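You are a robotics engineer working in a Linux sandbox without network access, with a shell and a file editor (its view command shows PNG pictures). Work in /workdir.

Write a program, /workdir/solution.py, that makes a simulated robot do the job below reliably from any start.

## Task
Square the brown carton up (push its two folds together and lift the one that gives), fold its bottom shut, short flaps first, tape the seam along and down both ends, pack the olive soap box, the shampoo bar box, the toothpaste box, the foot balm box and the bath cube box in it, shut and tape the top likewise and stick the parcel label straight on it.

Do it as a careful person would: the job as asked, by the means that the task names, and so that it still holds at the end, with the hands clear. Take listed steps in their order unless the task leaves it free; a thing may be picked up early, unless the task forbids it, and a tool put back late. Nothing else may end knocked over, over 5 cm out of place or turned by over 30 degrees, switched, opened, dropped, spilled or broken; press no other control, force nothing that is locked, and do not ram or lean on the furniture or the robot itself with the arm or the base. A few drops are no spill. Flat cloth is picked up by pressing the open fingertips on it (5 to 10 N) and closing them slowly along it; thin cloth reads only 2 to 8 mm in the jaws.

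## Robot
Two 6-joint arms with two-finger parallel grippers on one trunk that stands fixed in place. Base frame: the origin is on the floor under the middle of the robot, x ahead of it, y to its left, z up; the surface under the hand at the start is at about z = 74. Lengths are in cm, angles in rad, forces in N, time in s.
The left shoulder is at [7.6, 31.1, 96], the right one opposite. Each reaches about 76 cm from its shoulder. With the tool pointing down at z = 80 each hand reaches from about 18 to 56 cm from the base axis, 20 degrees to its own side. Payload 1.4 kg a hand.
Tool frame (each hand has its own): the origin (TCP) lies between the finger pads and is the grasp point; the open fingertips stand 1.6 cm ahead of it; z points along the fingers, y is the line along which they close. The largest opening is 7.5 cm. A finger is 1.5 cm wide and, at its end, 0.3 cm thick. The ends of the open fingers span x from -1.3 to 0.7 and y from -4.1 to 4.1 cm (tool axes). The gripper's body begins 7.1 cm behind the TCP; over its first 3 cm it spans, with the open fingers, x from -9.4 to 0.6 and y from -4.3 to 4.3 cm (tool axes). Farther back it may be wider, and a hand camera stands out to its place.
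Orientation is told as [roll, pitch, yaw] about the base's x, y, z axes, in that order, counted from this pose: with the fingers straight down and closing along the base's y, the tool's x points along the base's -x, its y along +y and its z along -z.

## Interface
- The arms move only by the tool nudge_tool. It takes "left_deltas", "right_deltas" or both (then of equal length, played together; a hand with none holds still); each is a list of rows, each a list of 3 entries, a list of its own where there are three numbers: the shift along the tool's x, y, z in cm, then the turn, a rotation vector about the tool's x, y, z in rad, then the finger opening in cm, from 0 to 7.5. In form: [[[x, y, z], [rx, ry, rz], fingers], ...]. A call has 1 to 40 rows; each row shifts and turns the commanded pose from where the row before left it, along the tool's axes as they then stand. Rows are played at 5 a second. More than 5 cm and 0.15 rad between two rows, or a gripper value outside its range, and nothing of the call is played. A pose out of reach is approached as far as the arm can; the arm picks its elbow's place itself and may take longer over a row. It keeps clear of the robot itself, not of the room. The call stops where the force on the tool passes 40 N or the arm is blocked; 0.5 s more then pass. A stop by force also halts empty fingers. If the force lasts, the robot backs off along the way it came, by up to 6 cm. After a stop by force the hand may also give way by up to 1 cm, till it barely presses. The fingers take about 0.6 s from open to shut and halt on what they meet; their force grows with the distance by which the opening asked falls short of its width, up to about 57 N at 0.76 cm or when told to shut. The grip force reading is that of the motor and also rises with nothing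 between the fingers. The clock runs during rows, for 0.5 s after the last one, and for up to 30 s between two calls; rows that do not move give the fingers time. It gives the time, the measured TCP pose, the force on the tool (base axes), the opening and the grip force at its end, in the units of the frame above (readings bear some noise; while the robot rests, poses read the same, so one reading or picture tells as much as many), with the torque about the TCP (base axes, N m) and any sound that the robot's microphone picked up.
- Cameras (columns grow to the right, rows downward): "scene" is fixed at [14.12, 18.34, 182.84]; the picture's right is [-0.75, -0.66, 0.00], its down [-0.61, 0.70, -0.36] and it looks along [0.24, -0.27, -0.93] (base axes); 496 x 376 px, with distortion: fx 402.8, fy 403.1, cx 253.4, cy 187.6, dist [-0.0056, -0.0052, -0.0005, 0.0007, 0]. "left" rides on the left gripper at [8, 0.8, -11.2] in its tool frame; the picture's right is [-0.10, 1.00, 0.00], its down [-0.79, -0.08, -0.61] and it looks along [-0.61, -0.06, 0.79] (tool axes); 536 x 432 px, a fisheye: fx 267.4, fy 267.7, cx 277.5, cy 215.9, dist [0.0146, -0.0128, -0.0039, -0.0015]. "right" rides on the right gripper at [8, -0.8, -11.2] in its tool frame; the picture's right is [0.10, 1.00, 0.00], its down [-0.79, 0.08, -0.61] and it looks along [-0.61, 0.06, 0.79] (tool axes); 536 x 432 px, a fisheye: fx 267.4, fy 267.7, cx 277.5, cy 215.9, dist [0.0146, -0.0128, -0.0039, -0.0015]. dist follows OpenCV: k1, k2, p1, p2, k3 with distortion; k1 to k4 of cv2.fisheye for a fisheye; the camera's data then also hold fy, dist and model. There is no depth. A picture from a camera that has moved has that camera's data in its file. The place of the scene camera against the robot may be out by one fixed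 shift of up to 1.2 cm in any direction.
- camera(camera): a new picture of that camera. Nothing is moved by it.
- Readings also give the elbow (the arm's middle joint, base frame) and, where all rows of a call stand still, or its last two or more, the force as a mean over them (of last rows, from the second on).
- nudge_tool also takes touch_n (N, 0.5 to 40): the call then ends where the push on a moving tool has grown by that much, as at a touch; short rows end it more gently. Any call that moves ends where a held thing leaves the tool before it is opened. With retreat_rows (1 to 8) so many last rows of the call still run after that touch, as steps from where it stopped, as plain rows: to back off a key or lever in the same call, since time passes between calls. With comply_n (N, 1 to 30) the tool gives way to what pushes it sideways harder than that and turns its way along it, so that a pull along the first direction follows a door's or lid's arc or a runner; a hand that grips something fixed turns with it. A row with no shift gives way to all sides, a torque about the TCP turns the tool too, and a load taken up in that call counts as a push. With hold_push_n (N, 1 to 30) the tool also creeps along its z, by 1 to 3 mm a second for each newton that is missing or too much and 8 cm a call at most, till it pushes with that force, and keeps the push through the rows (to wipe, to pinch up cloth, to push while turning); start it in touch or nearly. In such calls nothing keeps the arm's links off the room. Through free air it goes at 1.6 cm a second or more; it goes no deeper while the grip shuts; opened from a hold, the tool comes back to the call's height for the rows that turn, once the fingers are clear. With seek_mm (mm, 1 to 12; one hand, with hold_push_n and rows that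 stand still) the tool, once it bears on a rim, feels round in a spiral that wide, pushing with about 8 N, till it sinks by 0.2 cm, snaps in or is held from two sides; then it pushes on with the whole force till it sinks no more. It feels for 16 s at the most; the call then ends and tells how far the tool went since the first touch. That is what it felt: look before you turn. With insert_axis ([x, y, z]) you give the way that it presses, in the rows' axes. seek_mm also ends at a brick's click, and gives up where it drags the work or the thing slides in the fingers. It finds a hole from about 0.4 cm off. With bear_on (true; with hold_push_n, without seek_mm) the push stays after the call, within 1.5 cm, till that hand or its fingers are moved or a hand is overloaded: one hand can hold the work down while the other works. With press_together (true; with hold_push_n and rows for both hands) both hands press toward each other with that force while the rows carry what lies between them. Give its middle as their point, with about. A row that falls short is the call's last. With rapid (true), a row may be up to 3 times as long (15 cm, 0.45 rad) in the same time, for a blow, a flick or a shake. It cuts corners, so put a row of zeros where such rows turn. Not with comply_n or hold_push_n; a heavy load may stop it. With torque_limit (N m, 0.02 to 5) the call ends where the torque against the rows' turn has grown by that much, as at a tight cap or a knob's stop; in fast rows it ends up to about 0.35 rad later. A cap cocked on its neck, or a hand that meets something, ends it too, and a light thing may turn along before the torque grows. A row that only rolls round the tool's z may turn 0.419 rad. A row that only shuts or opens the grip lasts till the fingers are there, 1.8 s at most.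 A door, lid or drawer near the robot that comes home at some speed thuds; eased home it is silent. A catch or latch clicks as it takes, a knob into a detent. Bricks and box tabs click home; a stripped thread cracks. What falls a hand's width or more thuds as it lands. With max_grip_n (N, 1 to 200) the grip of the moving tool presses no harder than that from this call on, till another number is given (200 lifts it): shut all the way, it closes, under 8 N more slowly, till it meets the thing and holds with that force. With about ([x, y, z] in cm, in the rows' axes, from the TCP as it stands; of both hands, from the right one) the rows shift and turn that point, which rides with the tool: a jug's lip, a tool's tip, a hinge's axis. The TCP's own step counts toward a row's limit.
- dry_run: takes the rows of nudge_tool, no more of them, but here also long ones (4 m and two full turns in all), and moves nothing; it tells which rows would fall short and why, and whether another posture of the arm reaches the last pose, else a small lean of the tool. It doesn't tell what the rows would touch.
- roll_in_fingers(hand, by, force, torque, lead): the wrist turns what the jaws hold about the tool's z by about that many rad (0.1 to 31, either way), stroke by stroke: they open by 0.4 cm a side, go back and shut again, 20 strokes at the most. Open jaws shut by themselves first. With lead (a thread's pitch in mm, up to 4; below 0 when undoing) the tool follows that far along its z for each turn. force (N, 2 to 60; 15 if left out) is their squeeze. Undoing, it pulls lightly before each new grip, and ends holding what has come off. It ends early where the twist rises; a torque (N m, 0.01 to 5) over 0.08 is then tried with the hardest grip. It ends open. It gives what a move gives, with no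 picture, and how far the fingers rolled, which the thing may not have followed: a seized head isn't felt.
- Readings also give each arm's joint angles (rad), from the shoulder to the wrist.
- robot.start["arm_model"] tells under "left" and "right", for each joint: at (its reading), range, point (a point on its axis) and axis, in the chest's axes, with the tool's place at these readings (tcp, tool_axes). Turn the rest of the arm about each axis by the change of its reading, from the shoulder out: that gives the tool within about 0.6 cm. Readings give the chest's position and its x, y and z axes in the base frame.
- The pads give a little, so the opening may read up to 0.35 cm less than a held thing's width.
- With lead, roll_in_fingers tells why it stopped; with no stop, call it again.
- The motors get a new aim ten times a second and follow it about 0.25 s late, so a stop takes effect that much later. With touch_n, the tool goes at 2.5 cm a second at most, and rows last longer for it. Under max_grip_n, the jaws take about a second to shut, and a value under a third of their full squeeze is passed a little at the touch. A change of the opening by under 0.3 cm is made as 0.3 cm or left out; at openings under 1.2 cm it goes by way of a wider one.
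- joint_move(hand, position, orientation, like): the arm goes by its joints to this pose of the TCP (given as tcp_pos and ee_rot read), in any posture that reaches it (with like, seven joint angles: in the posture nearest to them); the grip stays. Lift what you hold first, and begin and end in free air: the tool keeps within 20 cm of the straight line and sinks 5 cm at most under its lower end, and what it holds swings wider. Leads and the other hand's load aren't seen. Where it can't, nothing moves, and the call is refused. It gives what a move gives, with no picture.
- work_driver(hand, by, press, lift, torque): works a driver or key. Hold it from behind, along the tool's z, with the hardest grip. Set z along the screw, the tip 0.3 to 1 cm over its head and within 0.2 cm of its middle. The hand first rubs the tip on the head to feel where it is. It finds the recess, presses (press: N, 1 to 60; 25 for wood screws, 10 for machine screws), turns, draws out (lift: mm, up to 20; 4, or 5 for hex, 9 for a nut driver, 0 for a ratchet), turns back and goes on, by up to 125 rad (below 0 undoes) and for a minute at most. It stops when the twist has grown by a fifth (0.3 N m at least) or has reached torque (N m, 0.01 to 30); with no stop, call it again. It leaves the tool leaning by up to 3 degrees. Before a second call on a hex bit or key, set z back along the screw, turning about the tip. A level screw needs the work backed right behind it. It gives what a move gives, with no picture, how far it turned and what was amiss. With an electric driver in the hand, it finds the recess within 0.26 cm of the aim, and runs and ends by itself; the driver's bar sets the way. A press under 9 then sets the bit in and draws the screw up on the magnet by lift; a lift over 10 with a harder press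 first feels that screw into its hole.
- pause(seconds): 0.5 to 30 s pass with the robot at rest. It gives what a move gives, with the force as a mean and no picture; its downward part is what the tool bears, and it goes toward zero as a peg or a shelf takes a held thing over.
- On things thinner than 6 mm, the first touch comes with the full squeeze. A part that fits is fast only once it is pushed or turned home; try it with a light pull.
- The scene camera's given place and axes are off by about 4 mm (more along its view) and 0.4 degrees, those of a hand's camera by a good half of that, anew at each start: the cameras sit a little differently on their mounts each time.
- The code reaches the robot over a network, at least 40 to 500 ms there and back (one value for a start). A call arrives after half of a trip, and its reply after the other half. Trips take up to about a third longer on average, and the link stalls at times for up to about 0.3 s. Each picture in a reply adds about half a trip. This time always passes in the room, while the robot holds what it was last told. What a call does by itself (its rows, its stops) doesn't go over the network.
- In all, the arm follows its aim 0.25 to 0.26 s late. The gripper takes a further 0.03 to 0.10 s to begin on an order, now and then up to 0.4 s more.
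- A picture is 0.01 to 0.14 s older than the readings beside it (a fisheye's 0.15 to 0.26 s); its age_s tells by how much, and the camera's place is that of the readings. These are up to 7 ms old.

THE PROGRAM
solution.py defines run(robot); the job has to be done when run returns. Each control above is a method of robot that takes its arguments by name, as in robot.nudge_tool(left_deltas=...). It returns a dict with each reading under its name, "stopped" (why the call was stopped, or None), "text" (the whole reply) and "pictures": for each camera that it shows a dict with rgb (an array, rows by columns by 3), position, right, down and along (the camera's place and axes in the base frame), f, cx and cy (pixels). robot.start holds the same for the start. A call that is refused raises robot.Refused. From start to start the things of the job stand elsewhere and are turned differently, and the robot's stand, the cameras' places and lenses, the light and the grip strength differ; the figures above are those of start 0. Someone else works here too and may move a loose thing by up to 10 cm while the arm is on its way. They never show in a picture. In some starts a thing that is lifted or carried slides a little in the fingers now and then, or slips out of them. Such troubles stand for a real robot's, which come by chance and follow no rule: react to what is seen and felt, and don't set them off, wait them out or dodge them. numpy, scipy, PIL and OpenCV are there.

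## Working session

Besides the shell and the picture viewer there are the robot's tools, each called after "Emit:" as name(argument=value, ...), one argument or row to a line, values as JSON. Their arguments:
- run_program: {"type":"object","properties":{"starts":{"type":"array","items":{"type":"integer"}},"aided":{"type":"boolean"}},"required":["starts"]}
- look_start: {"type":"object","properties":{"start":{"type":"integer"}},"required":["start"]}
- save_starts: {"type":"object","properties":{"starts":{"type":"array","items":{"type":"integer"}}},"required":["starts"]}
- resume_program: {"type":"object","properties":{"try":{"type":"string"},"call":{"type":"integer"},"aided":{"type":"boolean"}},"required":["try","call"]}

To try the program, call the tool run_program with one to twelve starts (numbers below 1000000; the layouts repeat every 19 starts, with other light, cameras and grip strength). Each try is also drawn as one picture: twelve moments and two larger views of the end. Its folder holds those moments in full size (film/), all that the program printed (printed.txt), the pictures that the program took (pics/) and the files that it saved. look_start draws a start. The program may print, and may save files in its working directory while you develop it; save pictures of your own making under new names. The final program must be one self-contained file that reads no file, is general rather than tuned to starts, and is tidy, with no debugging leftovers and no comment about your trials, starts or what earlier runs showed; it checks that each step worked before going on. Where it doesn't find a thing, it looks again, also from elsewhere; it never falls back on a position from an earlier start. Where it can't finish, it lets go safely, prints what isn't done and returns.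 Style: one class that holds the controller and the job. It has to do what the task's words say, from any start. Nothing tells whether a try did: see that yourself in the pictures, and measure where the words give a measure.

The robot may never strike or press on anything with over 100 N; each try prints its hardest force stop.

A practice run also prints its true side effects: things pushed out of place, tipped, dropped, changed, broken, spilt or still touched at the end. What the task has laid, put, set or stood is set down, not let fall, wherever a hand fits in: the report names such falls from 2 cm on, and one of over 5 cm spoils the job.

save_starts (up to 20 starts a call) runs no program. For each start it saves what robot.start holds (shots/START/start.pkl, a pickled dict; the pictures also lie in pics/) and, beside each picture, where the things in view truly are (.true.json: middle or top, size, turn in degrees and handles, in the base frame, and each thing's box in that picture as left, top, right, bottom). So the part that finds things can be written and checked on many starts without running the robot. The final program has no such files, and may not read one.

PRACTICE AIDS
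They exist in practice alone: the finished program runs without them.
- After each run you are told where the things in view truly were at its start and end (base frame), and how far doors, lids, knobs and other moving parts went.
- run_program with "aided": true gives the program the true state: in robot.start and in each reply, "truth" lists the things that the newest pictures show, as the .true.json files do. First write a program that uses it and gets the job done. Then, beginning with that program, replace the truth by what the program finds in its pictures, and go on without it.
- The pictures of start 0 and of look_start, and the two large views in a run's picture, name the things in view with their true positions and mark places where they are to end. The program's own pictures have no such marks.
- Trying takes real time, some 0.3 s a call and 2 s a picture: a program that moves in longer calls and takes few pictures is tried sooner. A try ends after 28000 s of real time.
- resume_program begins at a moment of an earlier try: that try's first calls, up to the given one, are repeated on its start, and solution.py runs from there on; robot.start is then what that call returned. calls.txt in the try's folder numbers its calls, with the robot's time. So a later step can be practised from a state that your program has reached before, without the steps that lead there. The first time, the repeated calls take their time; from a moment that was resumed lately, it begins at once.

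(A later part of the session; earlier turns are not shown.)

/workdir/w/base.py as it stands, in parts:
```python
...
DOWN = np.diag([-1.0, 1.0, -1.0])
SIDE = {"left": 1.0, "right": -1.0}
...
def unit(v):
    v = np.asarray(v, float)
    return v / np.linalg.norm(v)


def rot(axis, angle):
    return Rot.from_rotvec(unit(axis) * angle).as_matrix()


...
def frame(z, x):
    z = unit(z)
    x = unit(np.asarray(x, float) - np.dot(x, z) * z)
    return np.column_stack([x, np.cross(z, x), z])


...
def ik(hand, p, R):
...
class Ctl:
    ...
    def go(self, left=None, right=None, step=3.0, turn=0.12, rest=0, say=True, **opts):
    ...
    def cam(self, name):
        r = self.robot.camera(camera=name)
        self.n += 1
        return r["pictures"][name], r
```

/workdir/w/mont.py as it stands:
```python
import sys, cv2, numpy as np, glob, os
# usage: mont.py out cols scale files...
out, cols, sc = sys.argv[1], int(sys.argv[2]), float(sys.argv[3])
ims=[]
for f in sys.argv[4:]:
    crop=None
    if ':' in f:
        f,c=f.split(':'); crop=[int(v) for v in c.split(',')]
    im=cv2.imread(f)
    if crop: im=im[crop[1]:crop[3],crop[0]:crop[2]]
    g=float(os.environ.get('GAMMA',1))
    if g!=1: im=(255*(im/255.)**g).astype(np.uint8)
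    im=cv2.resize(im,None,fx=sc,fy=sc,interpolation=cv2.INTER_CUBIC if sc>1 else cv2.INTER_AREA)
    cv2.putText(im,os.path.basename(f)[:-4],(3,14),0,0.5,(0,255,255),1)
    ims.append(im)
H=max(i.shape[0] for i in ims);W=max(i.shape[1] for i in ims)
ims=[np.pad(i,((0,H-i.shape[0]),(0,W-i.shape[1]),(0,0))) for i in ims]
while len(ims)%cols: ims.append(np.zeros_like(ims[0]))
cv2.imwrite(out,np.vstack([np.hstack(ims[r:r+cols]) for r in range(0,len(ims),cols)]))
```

View /workdir/w/m.png

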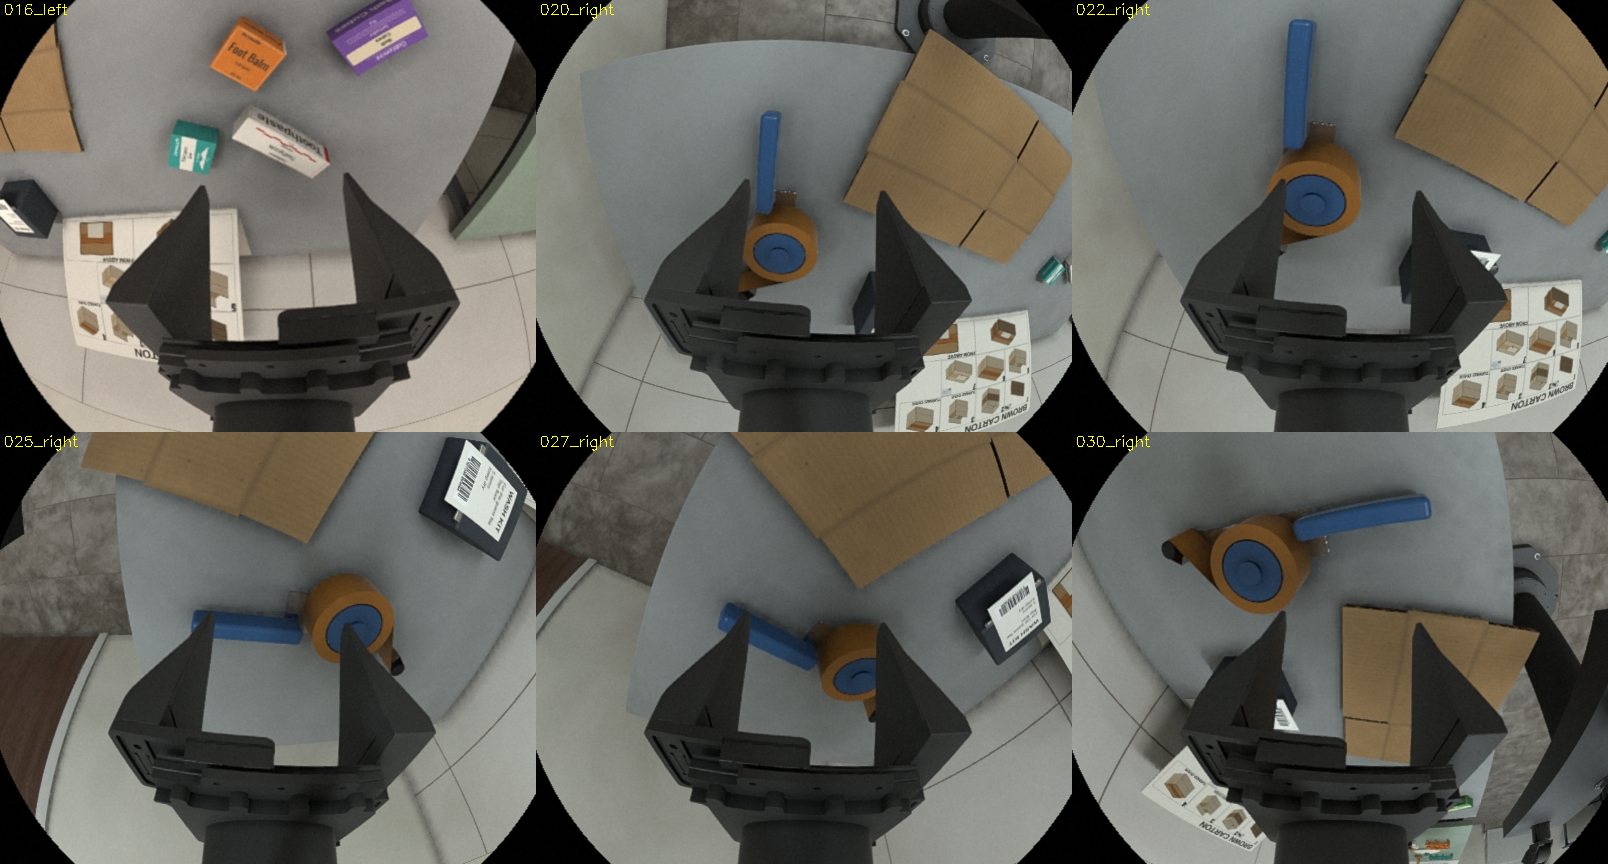

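```bash
cd /workdir; cat > w/look.py <<'EOF'

def look_pose(hand, target, dist, az, el, prefer=None):
    """reachable tool pose whose camera sits at dist/az/el from the target and sees it clear of the fingers"""
    d = np.array([np.cos(el) * np.cos(az), np.cos(el) * np.sin(az), np.sin(el)])
    c = np.array(target) + d * dist
    best = None
    for up in (0.15, 0.3, 0.45, 0.6):
        for side in (-0.5, -0.25, 0, 0.25, 0.5):
            a = 0.657 - up
            v = unit([-np.sin(a), np.tan(side), np.cos(a)])
            for roll in np.arange(0, 6.28, 0.2):
                R = rot(-d, roll) @ frame(-d, [0.1, 0.2, 1]) @ frame(v, [1, 0, 0]).T
                p = c - R @ np.array([8, 0.8 * SIDE[hand], -11.2])
                q, m = ik(hand, p, R)
                low = min((p + R @ np.array(k))[2] for k in ([0, 4.2, 1.6], [0, -4.2, 1.6], [-9.4, 5, -7], [-9.4, -5, -7], [10.5, 2, -11], [10.5, -2, -11]))
                if m > 0.08 and low > 82:
                    cost = abs(up - 0.3) + abs(side) + 0.3 * abs(q[5]) + 0.5 * abs(q[4] - 1.57)
                    if best is None or cost < best[0]:
                        best = (cost, p, R)
    return None if best is None else best[1:]


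def fk(hand, q):
    s = SIDE[hand]
    az = -s * q[0]
    e = np.array([np.cos(az), np.sin(az), 0.0]); n = np.array([-e[1], e[0], 0.0]); up = np.array([0, 0, 1.0])
    d = lambda a: np.sin(a) * e + np.cos(a) * up
    pitch = q[1] + q[2] + q[3]
    elbow = np.array([6.0, 30.0 * s, 96.0]) + 2 * e + 26.4 * d(q[1])
    j4 = elbow + 24.5 * d(q[1] + q[2]) - 6 * d(q[1] + q[2] + np.pi / 2)
    w = j4 + 7.4 * d(pitch)
    z = -s * np.cos(q[4]) * n + np.sin(q[4]) * d(pitch)
    x = rot(z, -s * q[5]) @ d(pitch + np.pi / 2)
    R = frame(z, x)
    return w + 4.4 * x + 16.62 * z, R


def jpath(hand, a, b, n=8):
    qa, qb = ik(hand, *a)[0], ik(hand, *b)[0]
    return [fk(hand, qa + (qb - qa) * k / n) for k in range(1, n + 1)]
EOF
cat > w/e2.py <<'EOF'

def run(robot):
    c = Ctl(robot)
    p0 = c.cmd["left"][0]
    for k in range(8):
        c.go(left=(p0 + [0, 0, 0.08 * (k + 1)], None))
    for k in range(3):
        c.go(left=(p0 + [0, -10, 0], None))
        c.go(left=(p0, None))
    def view(h, t, dist, az, el):
        P = look_pose(h, t, dist, np.radians(az), np.radians(el))
        if P is None:
            print("no pose", t, az, el); return
        a = c.cmd[h]
        up = lambda P: fk(h, ik(h, *P)[0] + [0, -0.25, 0, 0, 0, 0])
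        c.go(**{h: jpath(h, a, up(a), 2) + jpath(h, up(a), up(P), 6) + jpath(h, up(P), P, 2)}, rest=2)
        c.cam(h)
    for t, dist, az, el in (([60, -55, 77], 19, 180, 80), ([60, -55, 77], 20, 90, 50), ([60, -55, 77], 22, 100, 30), ([50, -54, 77], 18, 100, 35), ([48, -54, 77], 15, 160, 50), ([48, -54, 77], 18, 90, 85), ([58, -57, 77], 20, -120, 45), ([48, -57, 77], 20, -110, 35),
                            ([63, -34, 80], 16, 180, 70), ([63, -34, 80], 18, 170, 20), ([63, -34, 80], 20, 110, 25)):
        view("right", t, dist, az, el)
    for t, dist, az, el in (([84, 2, 85], 30, 170, 25), ([82, -5, 80], 26, 160, 25), ([86, 10, 90], 22, 175, 20)):
        view("left", t, dist, az, el)
EOF
cat w/base.py w/look.py w/e2.py > solution.py; python3 - <<'EOF'
exec(open('/workdir/solution.py').read())
for h in SIDE:
    q=np.array([0.3,0.5,1.2,0.8,1.0,0.7]); print(ik(h,*fk(h,q)))
EOF
```

```text
(array([0.3, 0.5, 1.2, 0.8, 1. , 0.7]), np.float64(0.5828516672901017))
(array([0.3, 0.5, 1.2, 0.8, 1. , 0.7]), np.float64(0.5828516672901017))
```

Emit:
run_program(
  starts=[0],
)

```text
start 0: the program ran to its end; ended at 111 s after 43 calls; force stops 0; side effects: none; picture: runs/003_start0/film.png
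truly, at the start (base frame, cm): brown carton middle [43.1, -16.4, 74.2], turned -109.0 degrees; olive soap box middle [33.4, 25.3, 75.5], turned 24.0 degrees; brown carton inside top [38.8, -14.9, 82.3], turned -109.0 degrees; shampoo bar box middle [60.9, 8.6, 75.5], turned 154.0 degrees; toothpaste box middle [61.5, 20.3, 75.5], turned -130.0 degrees; foot balm box middle [49.1, 17.6, 75.8], turned 49.0 degrees; bath cube box middle [47.0, 30.0, 75.6], turned -52.0 degrees; parcel label middle [63.9, -34.3, 81.5], turned -98.0 degrees; brown carton right bottom flap middle [28.5, -32.0, 74.5], turned to -0.0 degrees (shut 90.0, open 0.0); brown carton back bottom flap middle [29.3, -28.6, 75.1], turned to 0.0 degrees (shut 90.0, open 0.0); brown carton back wall middle [37.9, -31.5, 75.1], turned to 178.0 degrees (shut 90.0, open 0.0); brown carton back top flap middle [46.6, -34.5, 75.1], turned to 0.0 degrees (shut 90.0, open 0.0); blue tape gun middle [49.9, -55.6, 76.9], turned -4.0 degrees; brown carton front bottom flap middle [34.4, -13.4, 74.2], turned to 0.0 degrees (shut 90.0, open 0.0)
truly, at the end (base frame, cm): olive soap box middle [33.4, 25.3, 75.5], turned 24.0 degrees; brown carton inside top [38.8, -14.9, 82.3], turned -109.0 degrees; shampoo bar box middle [60.9, 8.6, 75.5], turned 154.0 degrees; toothpaste box middle [61.5, 20.3, 75.5], turned -130.0 degrees; foot balm box middle [49.1, 17.6, 75.8], turned 49.0 degrees; bath cube box middle [47.0, 30.0, 75.6], turned -52.0 degrees; parcel label middle [63.9, -34.3, 81.5], turned -98.0 degrees; label feeder middle [66.5, -34.6, 77.7], turned -98.0 degrees; brown carton front top flap middle [51.7, -19.3, 74.2], turned to 0.0 degrees (shut 90.0, open 0.0); brown carton back top flap middle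 [46.6, -34.5, 75.1], turned to 0.0 degrees (shut 90.0, open 0.0); brown carton left top flap middle [52.5, -15.9, 74.8], turned to 0.0 degrees (shut 90.0, open 0.0); brown carton back wall middle [37.9, -31.5, 75.1], turned to 178.0 degrees (shut 90.0, open 0.0); brown carton left wall middle [44.2, -13.0, 74.8], turned to 2.0 degrees (shut 90.0, open 0.0); blue tape gun middle [49.9, -55.6, 76.9], turned -4.0 degrees; leaflet middle [85.9, -9.8, 87.3], turned -91.0 degrees; brown carton front bottom flap middle [34.4, -13.4, 74.2], turned to 0.0 degrees (shut 90.0, open 0.0)
truly, parts that move: brown carton right bottom flap turns from 90 (shut) to 0 (open) degrees: -0 at the start, -0 to -0 on the way, -0 at the end; brown carton back bottom flap turns from 90 (shut) to 0 (open) degrees: 0 at the start, 0 to 0 on the way, 0 at the end; brown carton back wall turns from 90 (shut) to 0 (open) degrees: 178 at the start, 178 to 178 on the way, 178 at the end; brown carton back top flap turns from 90 (shut) to 0 (open) degrees: 0 at the start, 0 to 0 on the way, 0 at the end; brown carton front bottom flap turns from 90 (shut) to 0 (open) degrees: 0 at the start, 0 to 0 on the way, 0 at the end; brown carton front top flap turns from 90 (shut) to 0 (open) degrees: 0 at the start, 0 to 0 on the way, 0 at the end; brown carton left top flap turns from 90 (shut) to 0 (open) degrees: 0 at the start, 0 to 0 on the way, 0 at the end; brown carton right top flap turns from 90 (shut) to 0 (open) degrees: -0 at the start, -0 to -0 on the way, -0 at the end
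7.5 gf=0.0 
[8] t=7.1 l p=[33.06 52.02 95.91] err=[-0.08 -0.04 -0.28] rerr=[-0.   0.1  0. ] F=[-0.3, -0.9, -0.2] gap=7.5 gf=0.0 
[9] t=8.7 l p=[33.15 42.05 95.58] err=[ 0.01 -0.01  0.03] rerr=[-0.4  0.2  0. ] F=[3.0, 1.4, 0.7] gap=7.5 gf=0.0 
[10] t=10.2 l p=[33.19 52.05 95.75] err=[ 0.05 -0.01  0.2 ] rerr=[ 0.2 -0.3  0.1] F=[-2.2, -2.1, -1.7] gap=7.5 gf=0.1 
[11] t=11.7 l p=[33.1  42.11 95.6 ] err=[-0.04  0.05  0.05] rerr=[-0.4  0.2  0. ] F=[1.5, 0.9, 1.4] gap=7.5 gf=0.1 
[12] t=13.2 l p=[33.03 51.98 95.62] err=[-0.11 -0.08  0.07] rerr=[ 0.2 -0.2  0.1] F=[-4.6, -2.4, -1.8] gap=7.5 gf=0.0 
[13] t=14.7 l p=[33.26 42.22 95.34] err=[ 0.12  0.16 -0.21] rerr=[-0.4  0.3  0. ] F=[2.9, 1.7, 1.5] gap=7.5 gf=0.1 
[14] t=16.2 l p=[33.22 52.03 95.69] err=[ 0.08 -0.03  0.14] rerr=[ 0.2 -0.2  0.1] F=[-4.6, -2.1, -2.3] gap=7.5 gf=0.1 
[15] t=22.9 r p=[ 63.25 -49.05  85.29] err=[-0.06 -0.09  0.06] rerr=[-0.1 -0.1  0.1] F=[-0.5, -0.6, 0.3] gap=7.5 gf=0.1 
[17] t=31.6 r p=[ 62.58 -53.8   85.89] err=[-0.01  0.14  0.23] rerr=[-0.1 -0.2  0.1] F=[0.3, -0.2, -0.1] gap=7.5 gf=0.1 
[19] t=36.7 r p=[ 59.58 -49.22  84.83] err=[0.1  0.06 0.32] rerr=[ 0.1 -0.3  0. ] F=[-0.8, 0.3, -0.3] gap=7.5 gf=0.0 
[21] t=41.9 r p=[ 51.4  -52.29  84.72] err=[0.17 0.14 0.22] rerr=[ 0.1 -0.3  0.2] F=[-0.7, -0.3, 0.8] gap=7.5 gf=0.0 
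[23] t=48.3 r p=[ 51.14 -55.19  84.8 ] err=[-0.08  0.19  0.47] rerr=[-0.1 -0.4 -0.1] F=[0.1, 0.4, 0.5] gap=7.5 gf=0.1 
[25] t=55.8 r p=[ 45.73 -60.46  84.23] err=[ 0.17 -0.06  0.28] rerr=[-0.  -0.5 -0. ] F=[-1.7, 0.5, 0.4] gap=7.5 gf=0.1 
[28] t=66.4 r p=[ 60.71 -60.68  86.52] err=[0.05 0.07 0.19] rerr=[-0.  -0.  -0.1] F=[-2.6, 1.5, -0.5] gap=7.5 gf=0.1 
[30] t=71.5 r p=[ 51.69 -62.67  85.18] err=[0.12 0.07 0.27] rerr=[-0.1 -0.2  0.1] F=[-1.4, 1.6, -0.4] gap=7.5 gf=0.0 
[32] t=79.0 r p=[ 66.01 -27.68  85.98] err=[0.13 0.3  0.12] rerr=[ 0.1 -0.4  0.1] F=[-2.7, -0.4, -0.2] gap=7.5 gf=0.2 
[34] t=85.3 r p=[ 59.95 -32.64  85.37] err=[-0.02  0.16  0.37] rerr=[ 0.  -0.3  0.1] F=[-0.6, 0.6, -0.1] gap=7.5 gf=0.0 
[36] t=91.6 r p=[ 61.07 -29.67  86.52] err=[-0.21  0.13  0.36] rerr=[ 0.2 -0.4  0.1] F=[-0.3, 0.6, 0.5] gap=7.5 gf=0.0 
[38] t=100.0 l p=[70.67  7.38 94.14] err=[ 0.18 -0.03  0.14] rerr=[ 0.1 -0.3  0.2] F=[-1.2, 1.3, -0.2] gap=7.5 gf=0.0 
[40] t=105.1 l p=[73.23  3.86 87.66] err=[0.1  0.02 0.33] rerr=[ 0.  -0.3  0.1] F=[-0.2, -0.3, -1.2] gap=7.5 gf=0.1 
[42] t=110.2 l p=[78.24 17.04 97.35] err=[ 0.12 -0.07  0.32] rerr=[-0.  -0.6 -0.2] F=[0.8, -0.2, -0.2] gap=7.5 gf=0.2
```

```bash
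cd /workdir; head -8 runs/003_start0/printed.txt; ls runs/003_start0/pics/*.png | xargs -n1 basename | tr '\n' ' '; R=$(ls runs/003_start0/pics/*right.png | tail -n +2); GAMMA=0.8 python3 w/mont.py w/m.png 3 1.2 $(echo $R | cut -d' ' -f1-8 | sed 's/png/png:0,0,536,330/g'); python3 w/mont.py w/m2.png 3 1.2 $(echo $R | cut -d' ' -f9-11| sed 's/png/png:0,0,536,330/g') $(ls runs/003_start0/pics/*left.png | tail -n +2| sed 's/png/png:0,0,536,330/g')
```

```text
[1] t=0.8 l p=[33.13 52.08 95.55] err=[-0.01  0.02 -0.08] rerr=[0.1 0.  0. ] F=[-0.7, -0.9, -0.6] gap=7.5 gf=0.1 
[2] t=1.7 l p=[33.12 52.07 95.56] err=[-0.02  0.01 -0.15] rerr=[0.1 0.  0. ] F=[-0.9, 0.0, -0.2] gap=7.5 gf=0.1 
[3] t=2.6 l p=[33.11 52.05 95.59] err=[-0.03 -0.01 -0.2 ] rerr=[ 0.  -0.   0.1] F=[0.6, -0.9, -0.2] gap=7.5 gf=0.1 
[4] t=3.5 l p=[33.14 52.08 95.73] err=[ 0.    0.02 -0.14] rerr=[ 0.1 -0.1  0.1] F=[1.3, 0.5, -0.1] gap=7.5 gf=0.2 
[5] t=4.4 l p=[33.02 52.07 95.75] err=[-0.12  0.01 -0.2 ] rerr=[-0.   0.1  0.1] F=[-1.8, -0.7, -1.3] gap=7.5 gf=0.1 
[6] t=5.3 l p=[33.17 51.99 95.88] err=[ 0.03 -0.07 -0.15] rerr=[ 0.   0.  -0.1] F=[1.8, 0.9, 0.1] gap=7.5 gf=0.0 
[7] t=6.2 l p=[33.05 52.02 95.91] err=[-0.09 -0.04 -0.2 ] rerr=[-0.   0.1  0. ] F=[-0.1, -0.2, -0.2] gap=7.5 gf=0.0 
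[8] t=7.1 l p=[33.06 52.02 95.91] err=[-0.08 -0.04 -0.28] rerr=[-0.   0.1  0. ] F=[-0.3, -0.9, -0.2] gap=7.5 gf=0.0 
000_left.png 000_right.png 000_scene.png 019_right.png 022_right.png 025_right.png 028_right.png 031_right.png 034_right.png 038_right.png 041_right.png 044_right.png 047_right.png 050_right.png 053_left.png 055_left.png 058_left.png 
```

View /workdir/w/m.png

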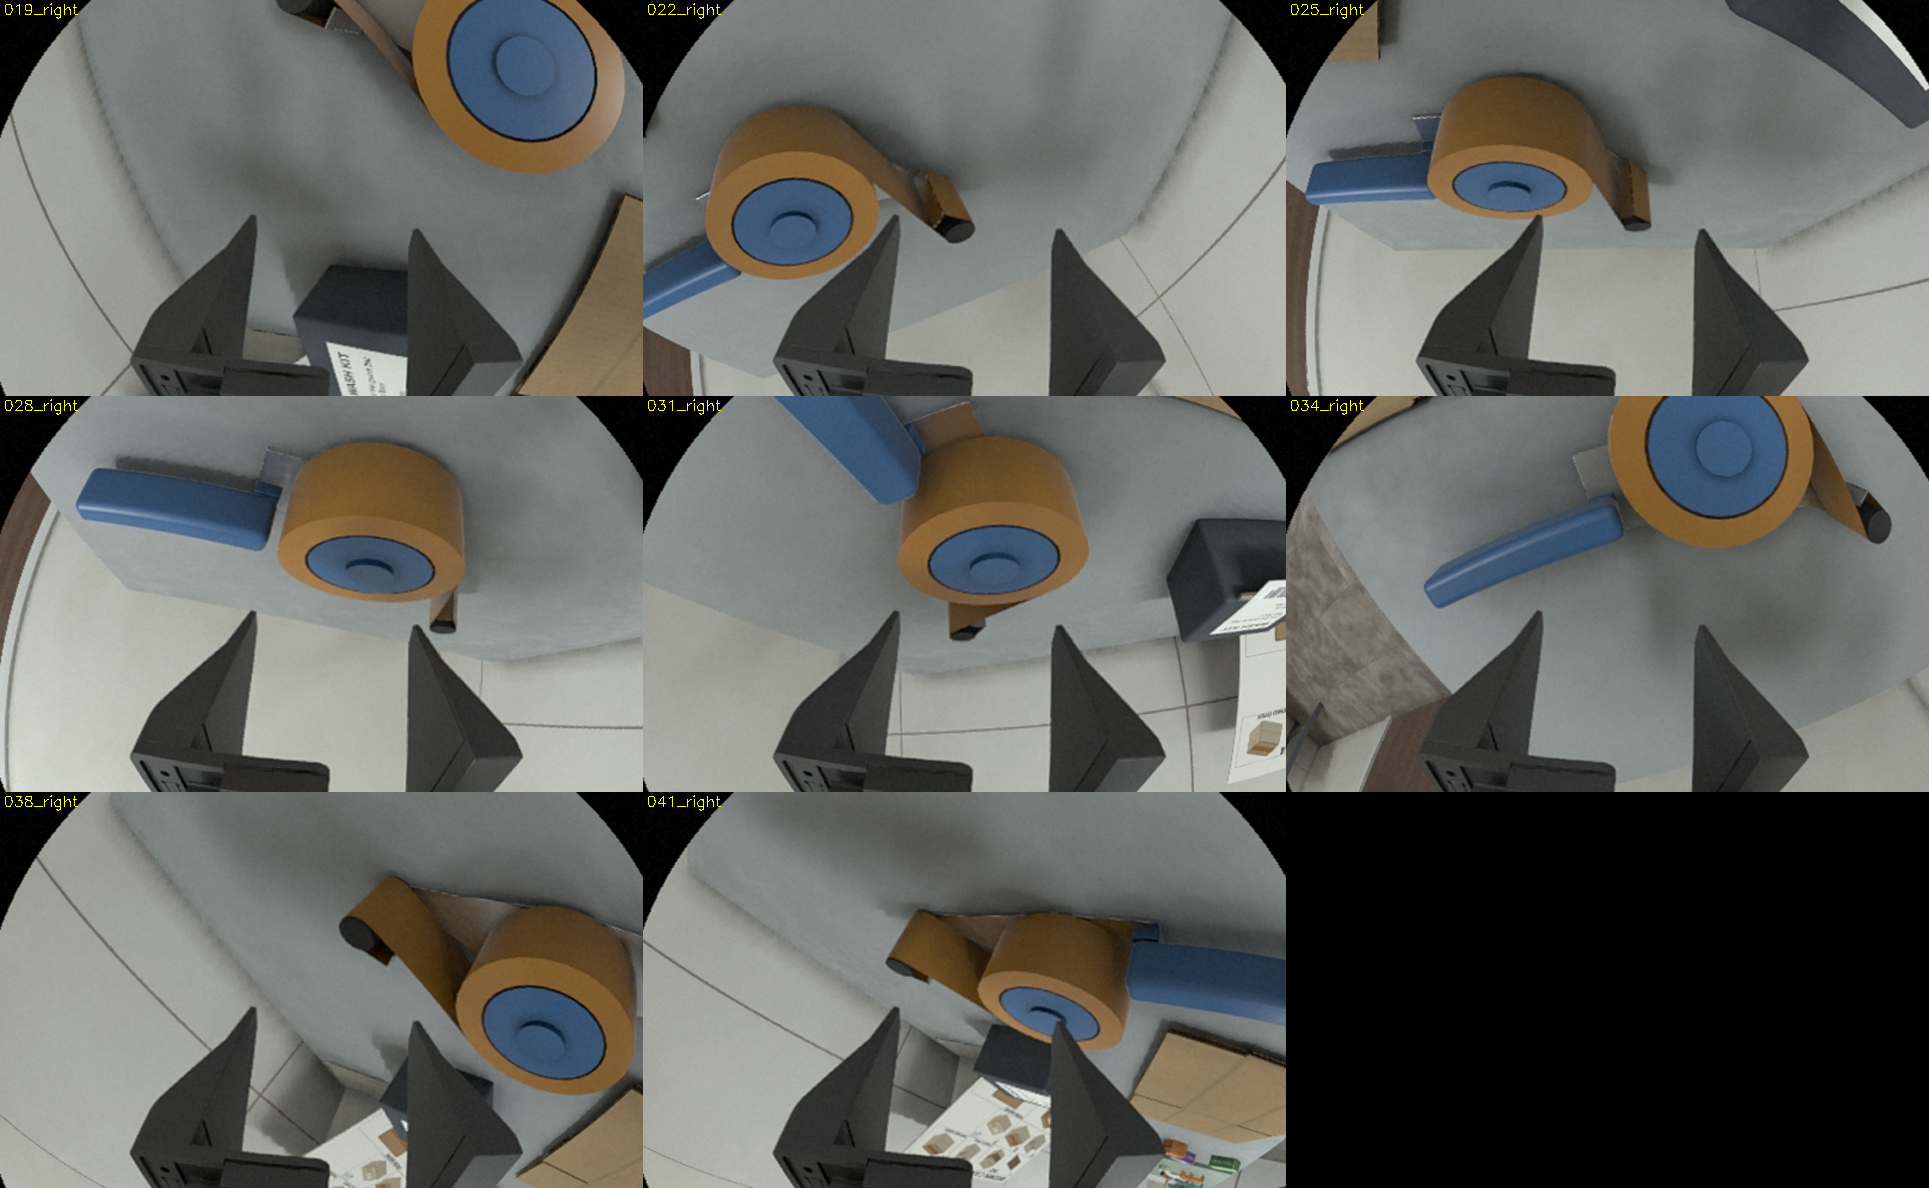

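View /workdir/w/m2.png

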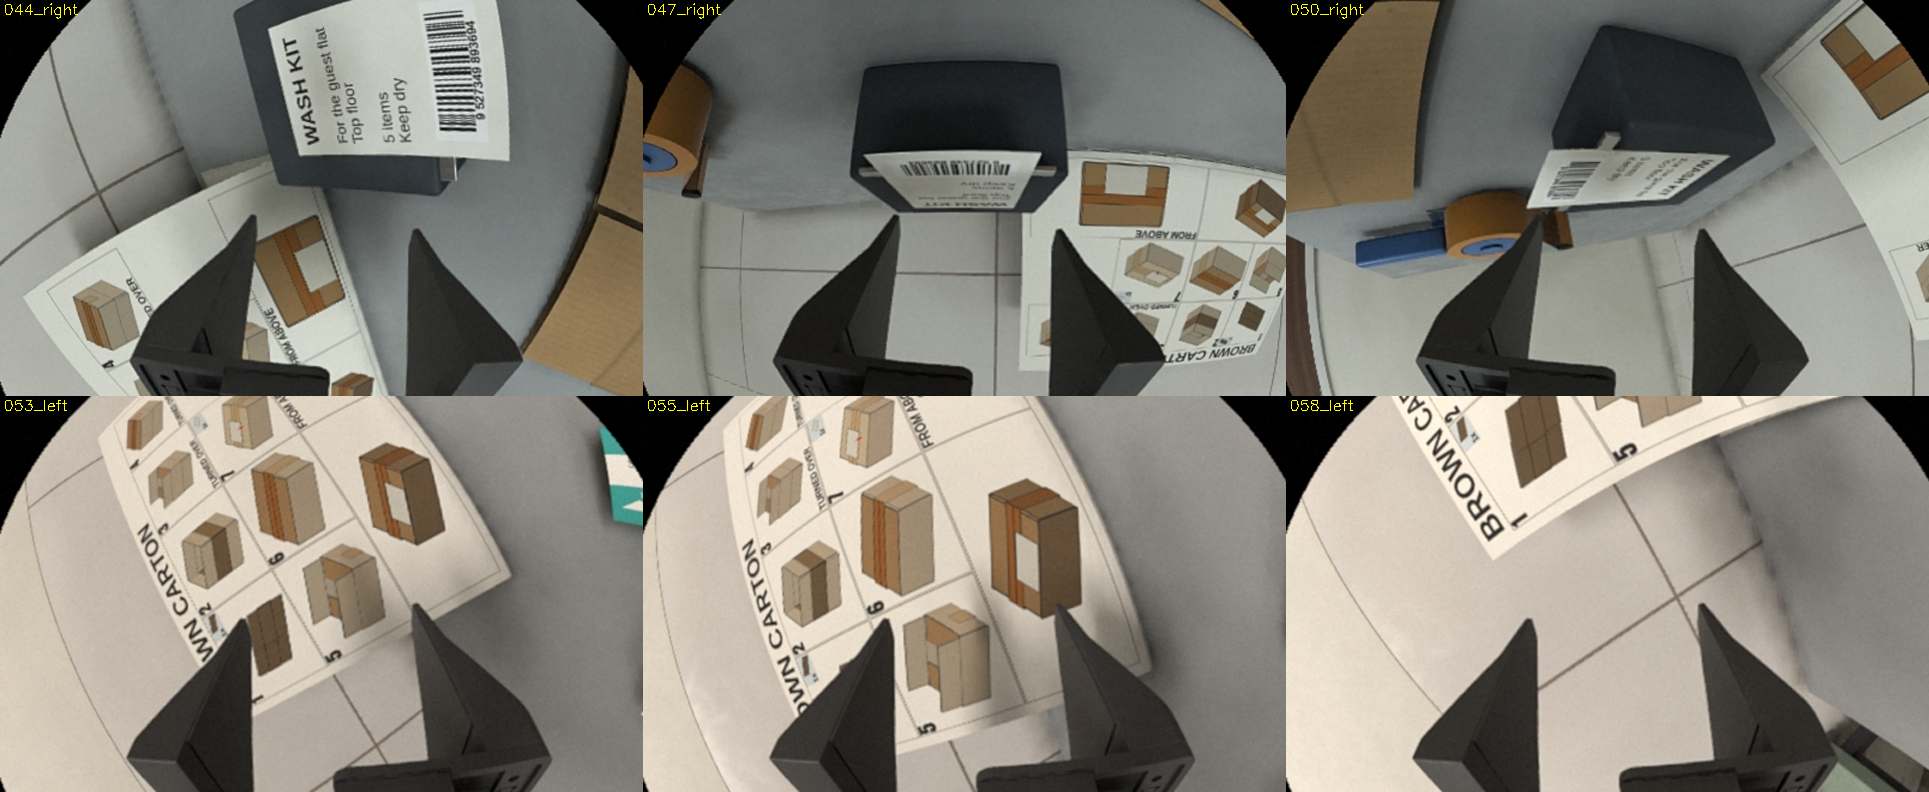

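```bash
cd /workdir; cat > w/cam.py <<'EOF'
import numpy as np, json, cv2
from scipy.spatial.transform import Rotation as Rot
def camR(c): 
    M=np.array([c['right'],c['down'],c['along']],float); u,_,v=np.linalg.svd(M); return u@v
def proj(c,P,R=None,pos=None):
    R=camR(c) if R is None else R; pos=np.array(c['position']) if pos is None else pos
    X=(np.atleast_2d(P)-pos)@R.T; d=np.array(c['dist'])
    if c['model']=='fisheye':
        r=np.hypot(X[:,0],X[:,1])+1e-12; t=np.arctan2(r,X[:,2])
        td=t*(1+d[0]*t**2+d[1]*t**4+d[2]*t**6+d[3]*t**8)
        x,y=X[:,0]/r*td,X[:,1]/r*td
    else:
        a,b=X[:,0]/X[:,2],X[:,1]/X[:,2]; r2=a*a+b*b; k=1+d[0]*r2+d[1]*r2*r2+d[4]*r2**3
        x=a*k+2*d[2]*a*b+d[3]*(r2+2*a*a); y=b*k+d[2]*(r2+2*b*b)+2*d[3]*a*b
    return np.column_stack([c['f']*x+c['cx'],c['fy']*y+c['cy']])
def rays(c,uv,R=None):
    R=camR(c) if R is None else R
    uv=np.atleast_2d(uv).astype(float); x=(uv[:,0]-c['cx'])/c['f']; y=(uv[:,1]-c['cy'])/c['fy']; d=np.array(c['dist'])
    if c['model']=='fisheye':
        td=np.hypot(x,y)+1e-12; t=td.copy()
        for _ in range(12): t=td/(1+d[0]*t**2+d[1]*t**4+d[2]*t**6+d[3]*t**8)
        X=np.column_stack([x/td*np.sin(t),y/td*np.sin(t),np.cos(t)])
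    else:
        a,b=x.copy(),y.copy()
        for _ in range(8):
            r2=a*a+b*b; k=1+d[0]*r2+d[1]*r2*r2+d[4]*r2**3
            a,b=(x-2*d[2]*a*b-d[3]*(r2+2*a*a))/k,(y-d[2]*(r2+2*b*b)-2*d[3]*a*b)/k
        X=np.column_stack([a,b,np.ones_like(a)]); X/=np.linalg.norm(X,axis=1)[:,None]
    return X@R
def onplane(c,uv,z,R=None,pos=None):
    r=rays(c,uv,R); p=np.array(c['position']) if pos is None else pos
    return p+r*((z-p[2])/r[:,2])[:,None]
def load(f):
    c=json.load(open(f[:-4]+'.json')); c['bgr']=cv2.imread(f); return c
EOF
cat > w/t1.py <<'EOF'
import sys; sys.path.insert(0,'/workdir/w')
from cam import *
from scipy.optimize import least_squares
import itertools
np.set_printoptions(precision=2,suppress=True)
for i in range(19):
  for cam in ('scene','left','right'):
    c=load(f'/workdir/shots/{i}/pics/000_{cam}.png'); T=json.load(open(f'/workdir/shots/{i}/pics/000_{cam}.true.json'))['things']
    obs=[]
    for o in T:
        if 'box' in o and (o['name'].endswith('box') or 'label' in o['name']):
            b=o['box']
            if b[0]<0 or b[1]<0 or b[2]>536 or b[3]>432: continue
            C=np.array(list(itertools.product([-.5,.5],repeat=3)))*o['size']
            obs.append((Rot.from_euler('z',o['yaw'],degrees=True).apply(C)+o['centre'],b))
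    if len(obs)<4: continue
    def res(x):
        R=camR(c)@Rot.from_rotvec(x[:3]).as_matrix().T; out=[]
        for P,b in obs:
            u=proj(c,P,R,np.array(c['position'])+x[3:]); out+=list(np.r_[u.min(0),u.max(0)]-b)
        return np.r_[out,x[3:]*0.3]
    r=least_squares(res,np.zeros(6))
    print(i,cam,len(obs),'rot',np.degrees(r.x[:3]),'pos',r.x[3:],'rms',round(np.sqrt(np.mean(r.fun**2)),2),'rms0',round(np.sqrt(np.mean(res(np.zeros(6))**2)),2))
EOF
python3 w/t1.py
```

```text
0 scene 6 rot [-0.08  0.97 -0.04] pos [0.99 0.36 0.04] rms 0.31 rms0 2.48
0 left 5 rot [ 5.04 -5.48  5.55] pos [-4.02 -5.07  0.82] rms 5.7 rms0 10.05
0 right 4 rot [-5.03  0.89 -7.88] pos [-4.95  8.74  4.92] rms 2.05 rms0 5.48
1 scene 5 rot [-0.52  3.07  0.42] pos [5.7  1.35 0.09] rms 3.77 rms0 4.38
1 left 4 rot [ 1.69  6.34 -3.04] pos [2.31 1.08 2.48] rms 1.38 rms0 7.65
1 right 5 rot [ -5.54 -11.82  -0.34] pos [-3.74  5.21 -4.75] rms 9.22 rms0 14.07
2 scene 6 rot [0.32 0.13 0.36] pos [ 0.65 -0.61 -0.82] rms 0.32 rms0 1.4
2 left 5 rot [ 1.94 -3.27 -3.21] pos [-1.3  -0.75 -1.52] rms 8.67 rms0 12.06
2 right 5 rot [-3.37  2.2   2.98] pos [ 0.48 -1.26  6.27] rms 2.87 rms0 5.28
3 scene 7 rot [0.26 1.12 0.03] pos [0.94 0.79 0.42] rms 0.69 rms0 4.24
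3 left 7 rot [-1.91  3.36 -2.55] pos [ 1.08 -0.4   0.24] rms 5.24 rms0 13.06
3 right 4 rot [ -9.93  -1.35 -11.81] pos [-6.59 15.7   4.35] rms 5.88 rms0 9.81
4 scene 4 rot [-1.25  0.92 -0.18] pos [ 1.04  1.94 -0.69] rms 0.42 rms0 2.35
4 left 6 rot [ 1.15 -0.82  3.09] pos [-0.03  0.18 -0.72] rms 1.18 rms0 9.25
4 right 4 rot [ 1.12 -2.69  1.84] pos [-1.09 -0.67 -4.96] rms 3.64 rms0 9.12
5 scene 6 rot [ 1.02 -0.15 -0.1 ] pos [ 0.05 -0.93 -1.04] rms 0.4 rms0 2.22
5 left 6 rot [ 0.4  -0.66 -0.05] pos [-0.6   1.31  3.06] rms 3.98 rms0 7.18
6 scene 6 rot [-0.09  0.12  0.11] pos [ 0.49  0.04 -0.06] rms 0.32 rms0 0.76
6 left 5 rot [0.59 1.05 2.27] pos [ 0.   -1.48  1.57] rms 2.98 rms0 5.49
6 right 4 rot [-0.3  -2.06 -0.33] pos [-0.32  0.41 -0.26] rms 1.12 rms0 4.13
7 scene 6 rot [ 1.23 -2.78 -1.01] pos [-6.21 -2.65 -1.87] rms 3.75 rms0 4.28
7 left 5 rot [ 0.88  1.1  -0.42] pos [-0.53  0.14 -0.27] rms 1.41 rms0 6.77
7 right 4 rot [ -5.2  -12.93  -4.65] pos [-6.82  8.92 -6.23] rms 8.22 rms0 11.54
8 scene 6 rot [-0.02  1.06  0.16] pos [ 1.56  0.03 -0.74] rms 0.42 rms0 2.3
8 left 6 rot [ 3.5  -5.26  1.6 ] pos [-2.29 -0.18  0.22] rms 6.44 rms0 11.45
8 right 4 rot [ 0.07 -0.14  0.63] pos [ 0.26 -0.16  0.46] rms 0.83 rms0 2.04
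9 scene 5 rot [ 0.49  4.23 -0.4 ] pos [ 7.82 -0.65  2.68] rms 1.86 rms0 2.54
9 left 6 rot [ 0.66  3.4  -1.09] pos [0.6  0.53 0.7 ] rms 1.09 rms0 7.46
9 right 4 rot [-8.5  -1.01 -2.3 ] pos [-4.27  3.11  6.94] rms 3.82 rms0 5.16
10 scene 6 rot [ 0.55 -0.09 -0.3 ] pos [ 0.77 -1.19  0.14] rms 0.5 rms0 2.26
10 left 6 rot [ 2.5  -0.74  1.34] pos [-1.65 -0.79 -0.86] rms 6.49 rms0 9.76
10 right 4 rot [ 1.04 -0.81 -2.75] pos [-2.31  0.73 -2.01] rms 3.87 rms0 5.69
11 scene 5 rot [-1.09  1.71 -0.21] pos [3.6  2.07 0.14] rms 4.83 rms0 5.35
11 left 6 rot [-0.43  0.53 -0.81] pos [-0.43  0.2  -0.97] rms 3.15 rms0 6.43
11 right 4 rot [-4.71 -1.5  -2.26] pos [-3.21  3.53  3.5 ] rms 4.8 rms0 5.79
12 scene 6 rot [1.35 7.68 0.22] pos [15.17 -3.41  1.26] rms 7.49 rms0 7.77
12 left 6 rot [-2.72 -2.5  -0.95] pos [-1.41  1.5  -0.26] rms 5.56 rms0 7.69
12 right 5 rot [-1.44 -0.2  -2.83] pos [ 0.76  3.29 -0.09] rms 7.48 rms0 9.96
13 scene 6 rot [-0.36 -0.53 -0.1 ] pos [-0.25 -0.32 -0.37] rms 0.35 rms0 3.07
13 left 6 rot [ 3.08 -4.56  1.22] pos [-1.13  0.37  0.13] rms 1.15 rms0 12.17
13 right 5 rot [-3.56  2.65 -4.5 ] pos [-0.56  4.53  1.19] rms 6.65 rms0 8.99
14 scene 6 rot [ 0.04 -1.73 -0.36] pos [-2.46 -0.3  -0.95] rms 1.0 rms0 2.38
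14 left 6 rot [-0.44 -2.94  2.11] pos [-0.84 -1.44 -2.58] rms 2.72 rms0 6.45
14 right 4 rot [-2.23 -8.26 -5.62] pos [-7.17  3.62 -0.77] rms 7.06 rms0 11.71
15 scene 7 rot [0.45 0.78 0.04] pos [ 1.98 -0.52 -0.72] rms 0.93 rms0 1.96
15 left 5 rot [ 1.14  2.76 -0.16] pos [ 0.77 -1.51 -0.42] rms 1.85 rms0 8.0
15 right 6 rot [ 6.69  2.04 -1.69] pos [ 0.27 -3.76 -0.96] rms 1.35 rms0 9.0
16 scene 6 rot [ 4.15 -0.21  2.28] pos [ 1.5  -9.2  -4.09] rms 2.65 rms0 3.44
16 left 6 rot [-0.08  0.2   1.04] pos [-0.15 -0.02  0.33] rms 0.38 rms0 2.17
16 right 4 rot [ 3.1  -3.99  3.9 ] pos [-0.07 -0.03 -2.76] rms 4.15 rms0 12.12
17 scene 6 rot [ 0.22  0.68 -0.08] pos [ 0.99 -0.21  0.35] rms 0.41 rms0 1.05
17 left 5 rot [1.97 8.26 0.37] pos [ 2.34  6.31 11.64] rms 5.4 rms0 11.03
17 right 4 rot [-2.97 -0.11  3.88] pos [1.85 1.27 0.55] rms 1.8 rms0 5.39
18 scene 6 rot [-0.15 -1.97  0.37] pos [-2.88 -0.18 -3.52] rms 1.59 rms0 2.63
18 left 4 rot [  1.88 -10.35   4.1 ] pos [-4.82 -6.27 -8.62] rms 4.92 rms0 11.53
18 right 6 rot [-1.58 -6.44 -1.89] pos [-3.87  4.93 -1.92] rms 7.78 rms0 11.62
```

```bash
cd /workdir
cat > w/e3.py <<'EOF'

def run(robot):
    c = Ctl(robot)
    def to(h, P, g=None):
        print("margin", h, ik(h, *P))
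        path = jpath(h, c.cmd[h], P, 8)
        c.go(**{h: [w + (g,) for w in path]}, rest=2)
    def view(h, t, dist, az, el):
        P = look_pose(h, t, dist, np.radians(az), np.radians(el))
        if P is None:
            print("no pose", t, az, el); return
        to(h, P)
        c.cam(h)
    # right gripper seen by the left camera
    T = np.array([36, -8, 92.0])
    to("right", (T, DOWN))
    view("left", T + [2, 0, 6], 30, 90, 0)
    c.cam("right")
    to("right", (T, rot([0, 0, 1], 1.57) @ DOWN))
    c.cam("left")
    c.go(right=(None, None, 0.0), rest=4)
    c.cam("left"); c.cam("right")
    to("right", (T, DOWN))
    c.cam("left"); c.cam("scene")
    to("left", ([33, 45, 98], DOWN))
    # stiffness: press the closed fingertips on the table
    to("right", ([33, 8, 80], DOWN))
    for z in (77, 76.4, 76.0, 75.6, 75.2, 74.8, 74.4, 74.0, 73.5, 73.0, 75, 76, 77, 80):
        r = c.go(right=([33, 8, z], None), rest=3, step=1)
        print("   ", r["right_mean force"], r["right_moment"], r["right_joint angles"], np.round(ik("right", *c.cmd["right"])[0], 3))
    R = rot([0, 0, 1], 1.0) @ rot([1, 0, 0], 0.7) @ DOWN
    to("right", ([38, 8, 80], R))
    for z in (77, 76.0, 75.6, 75.2, 74.8, 74.4, 74.0, 73.0, 72, 80):
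        r = c.go(right=([38, 8, z], None), rest=3, step=1)
        print("   ", r["right_mean force"], r["right_moment"], r["right_joint angles"], np.round(ik("right", *c.cmd["right"])[0], 3))
    print([t["name"] for t in r.get("truth", [])])
EOF
cat w/base.py w/look.py w/e3.py > solution.py
```

```text
(no output)
```

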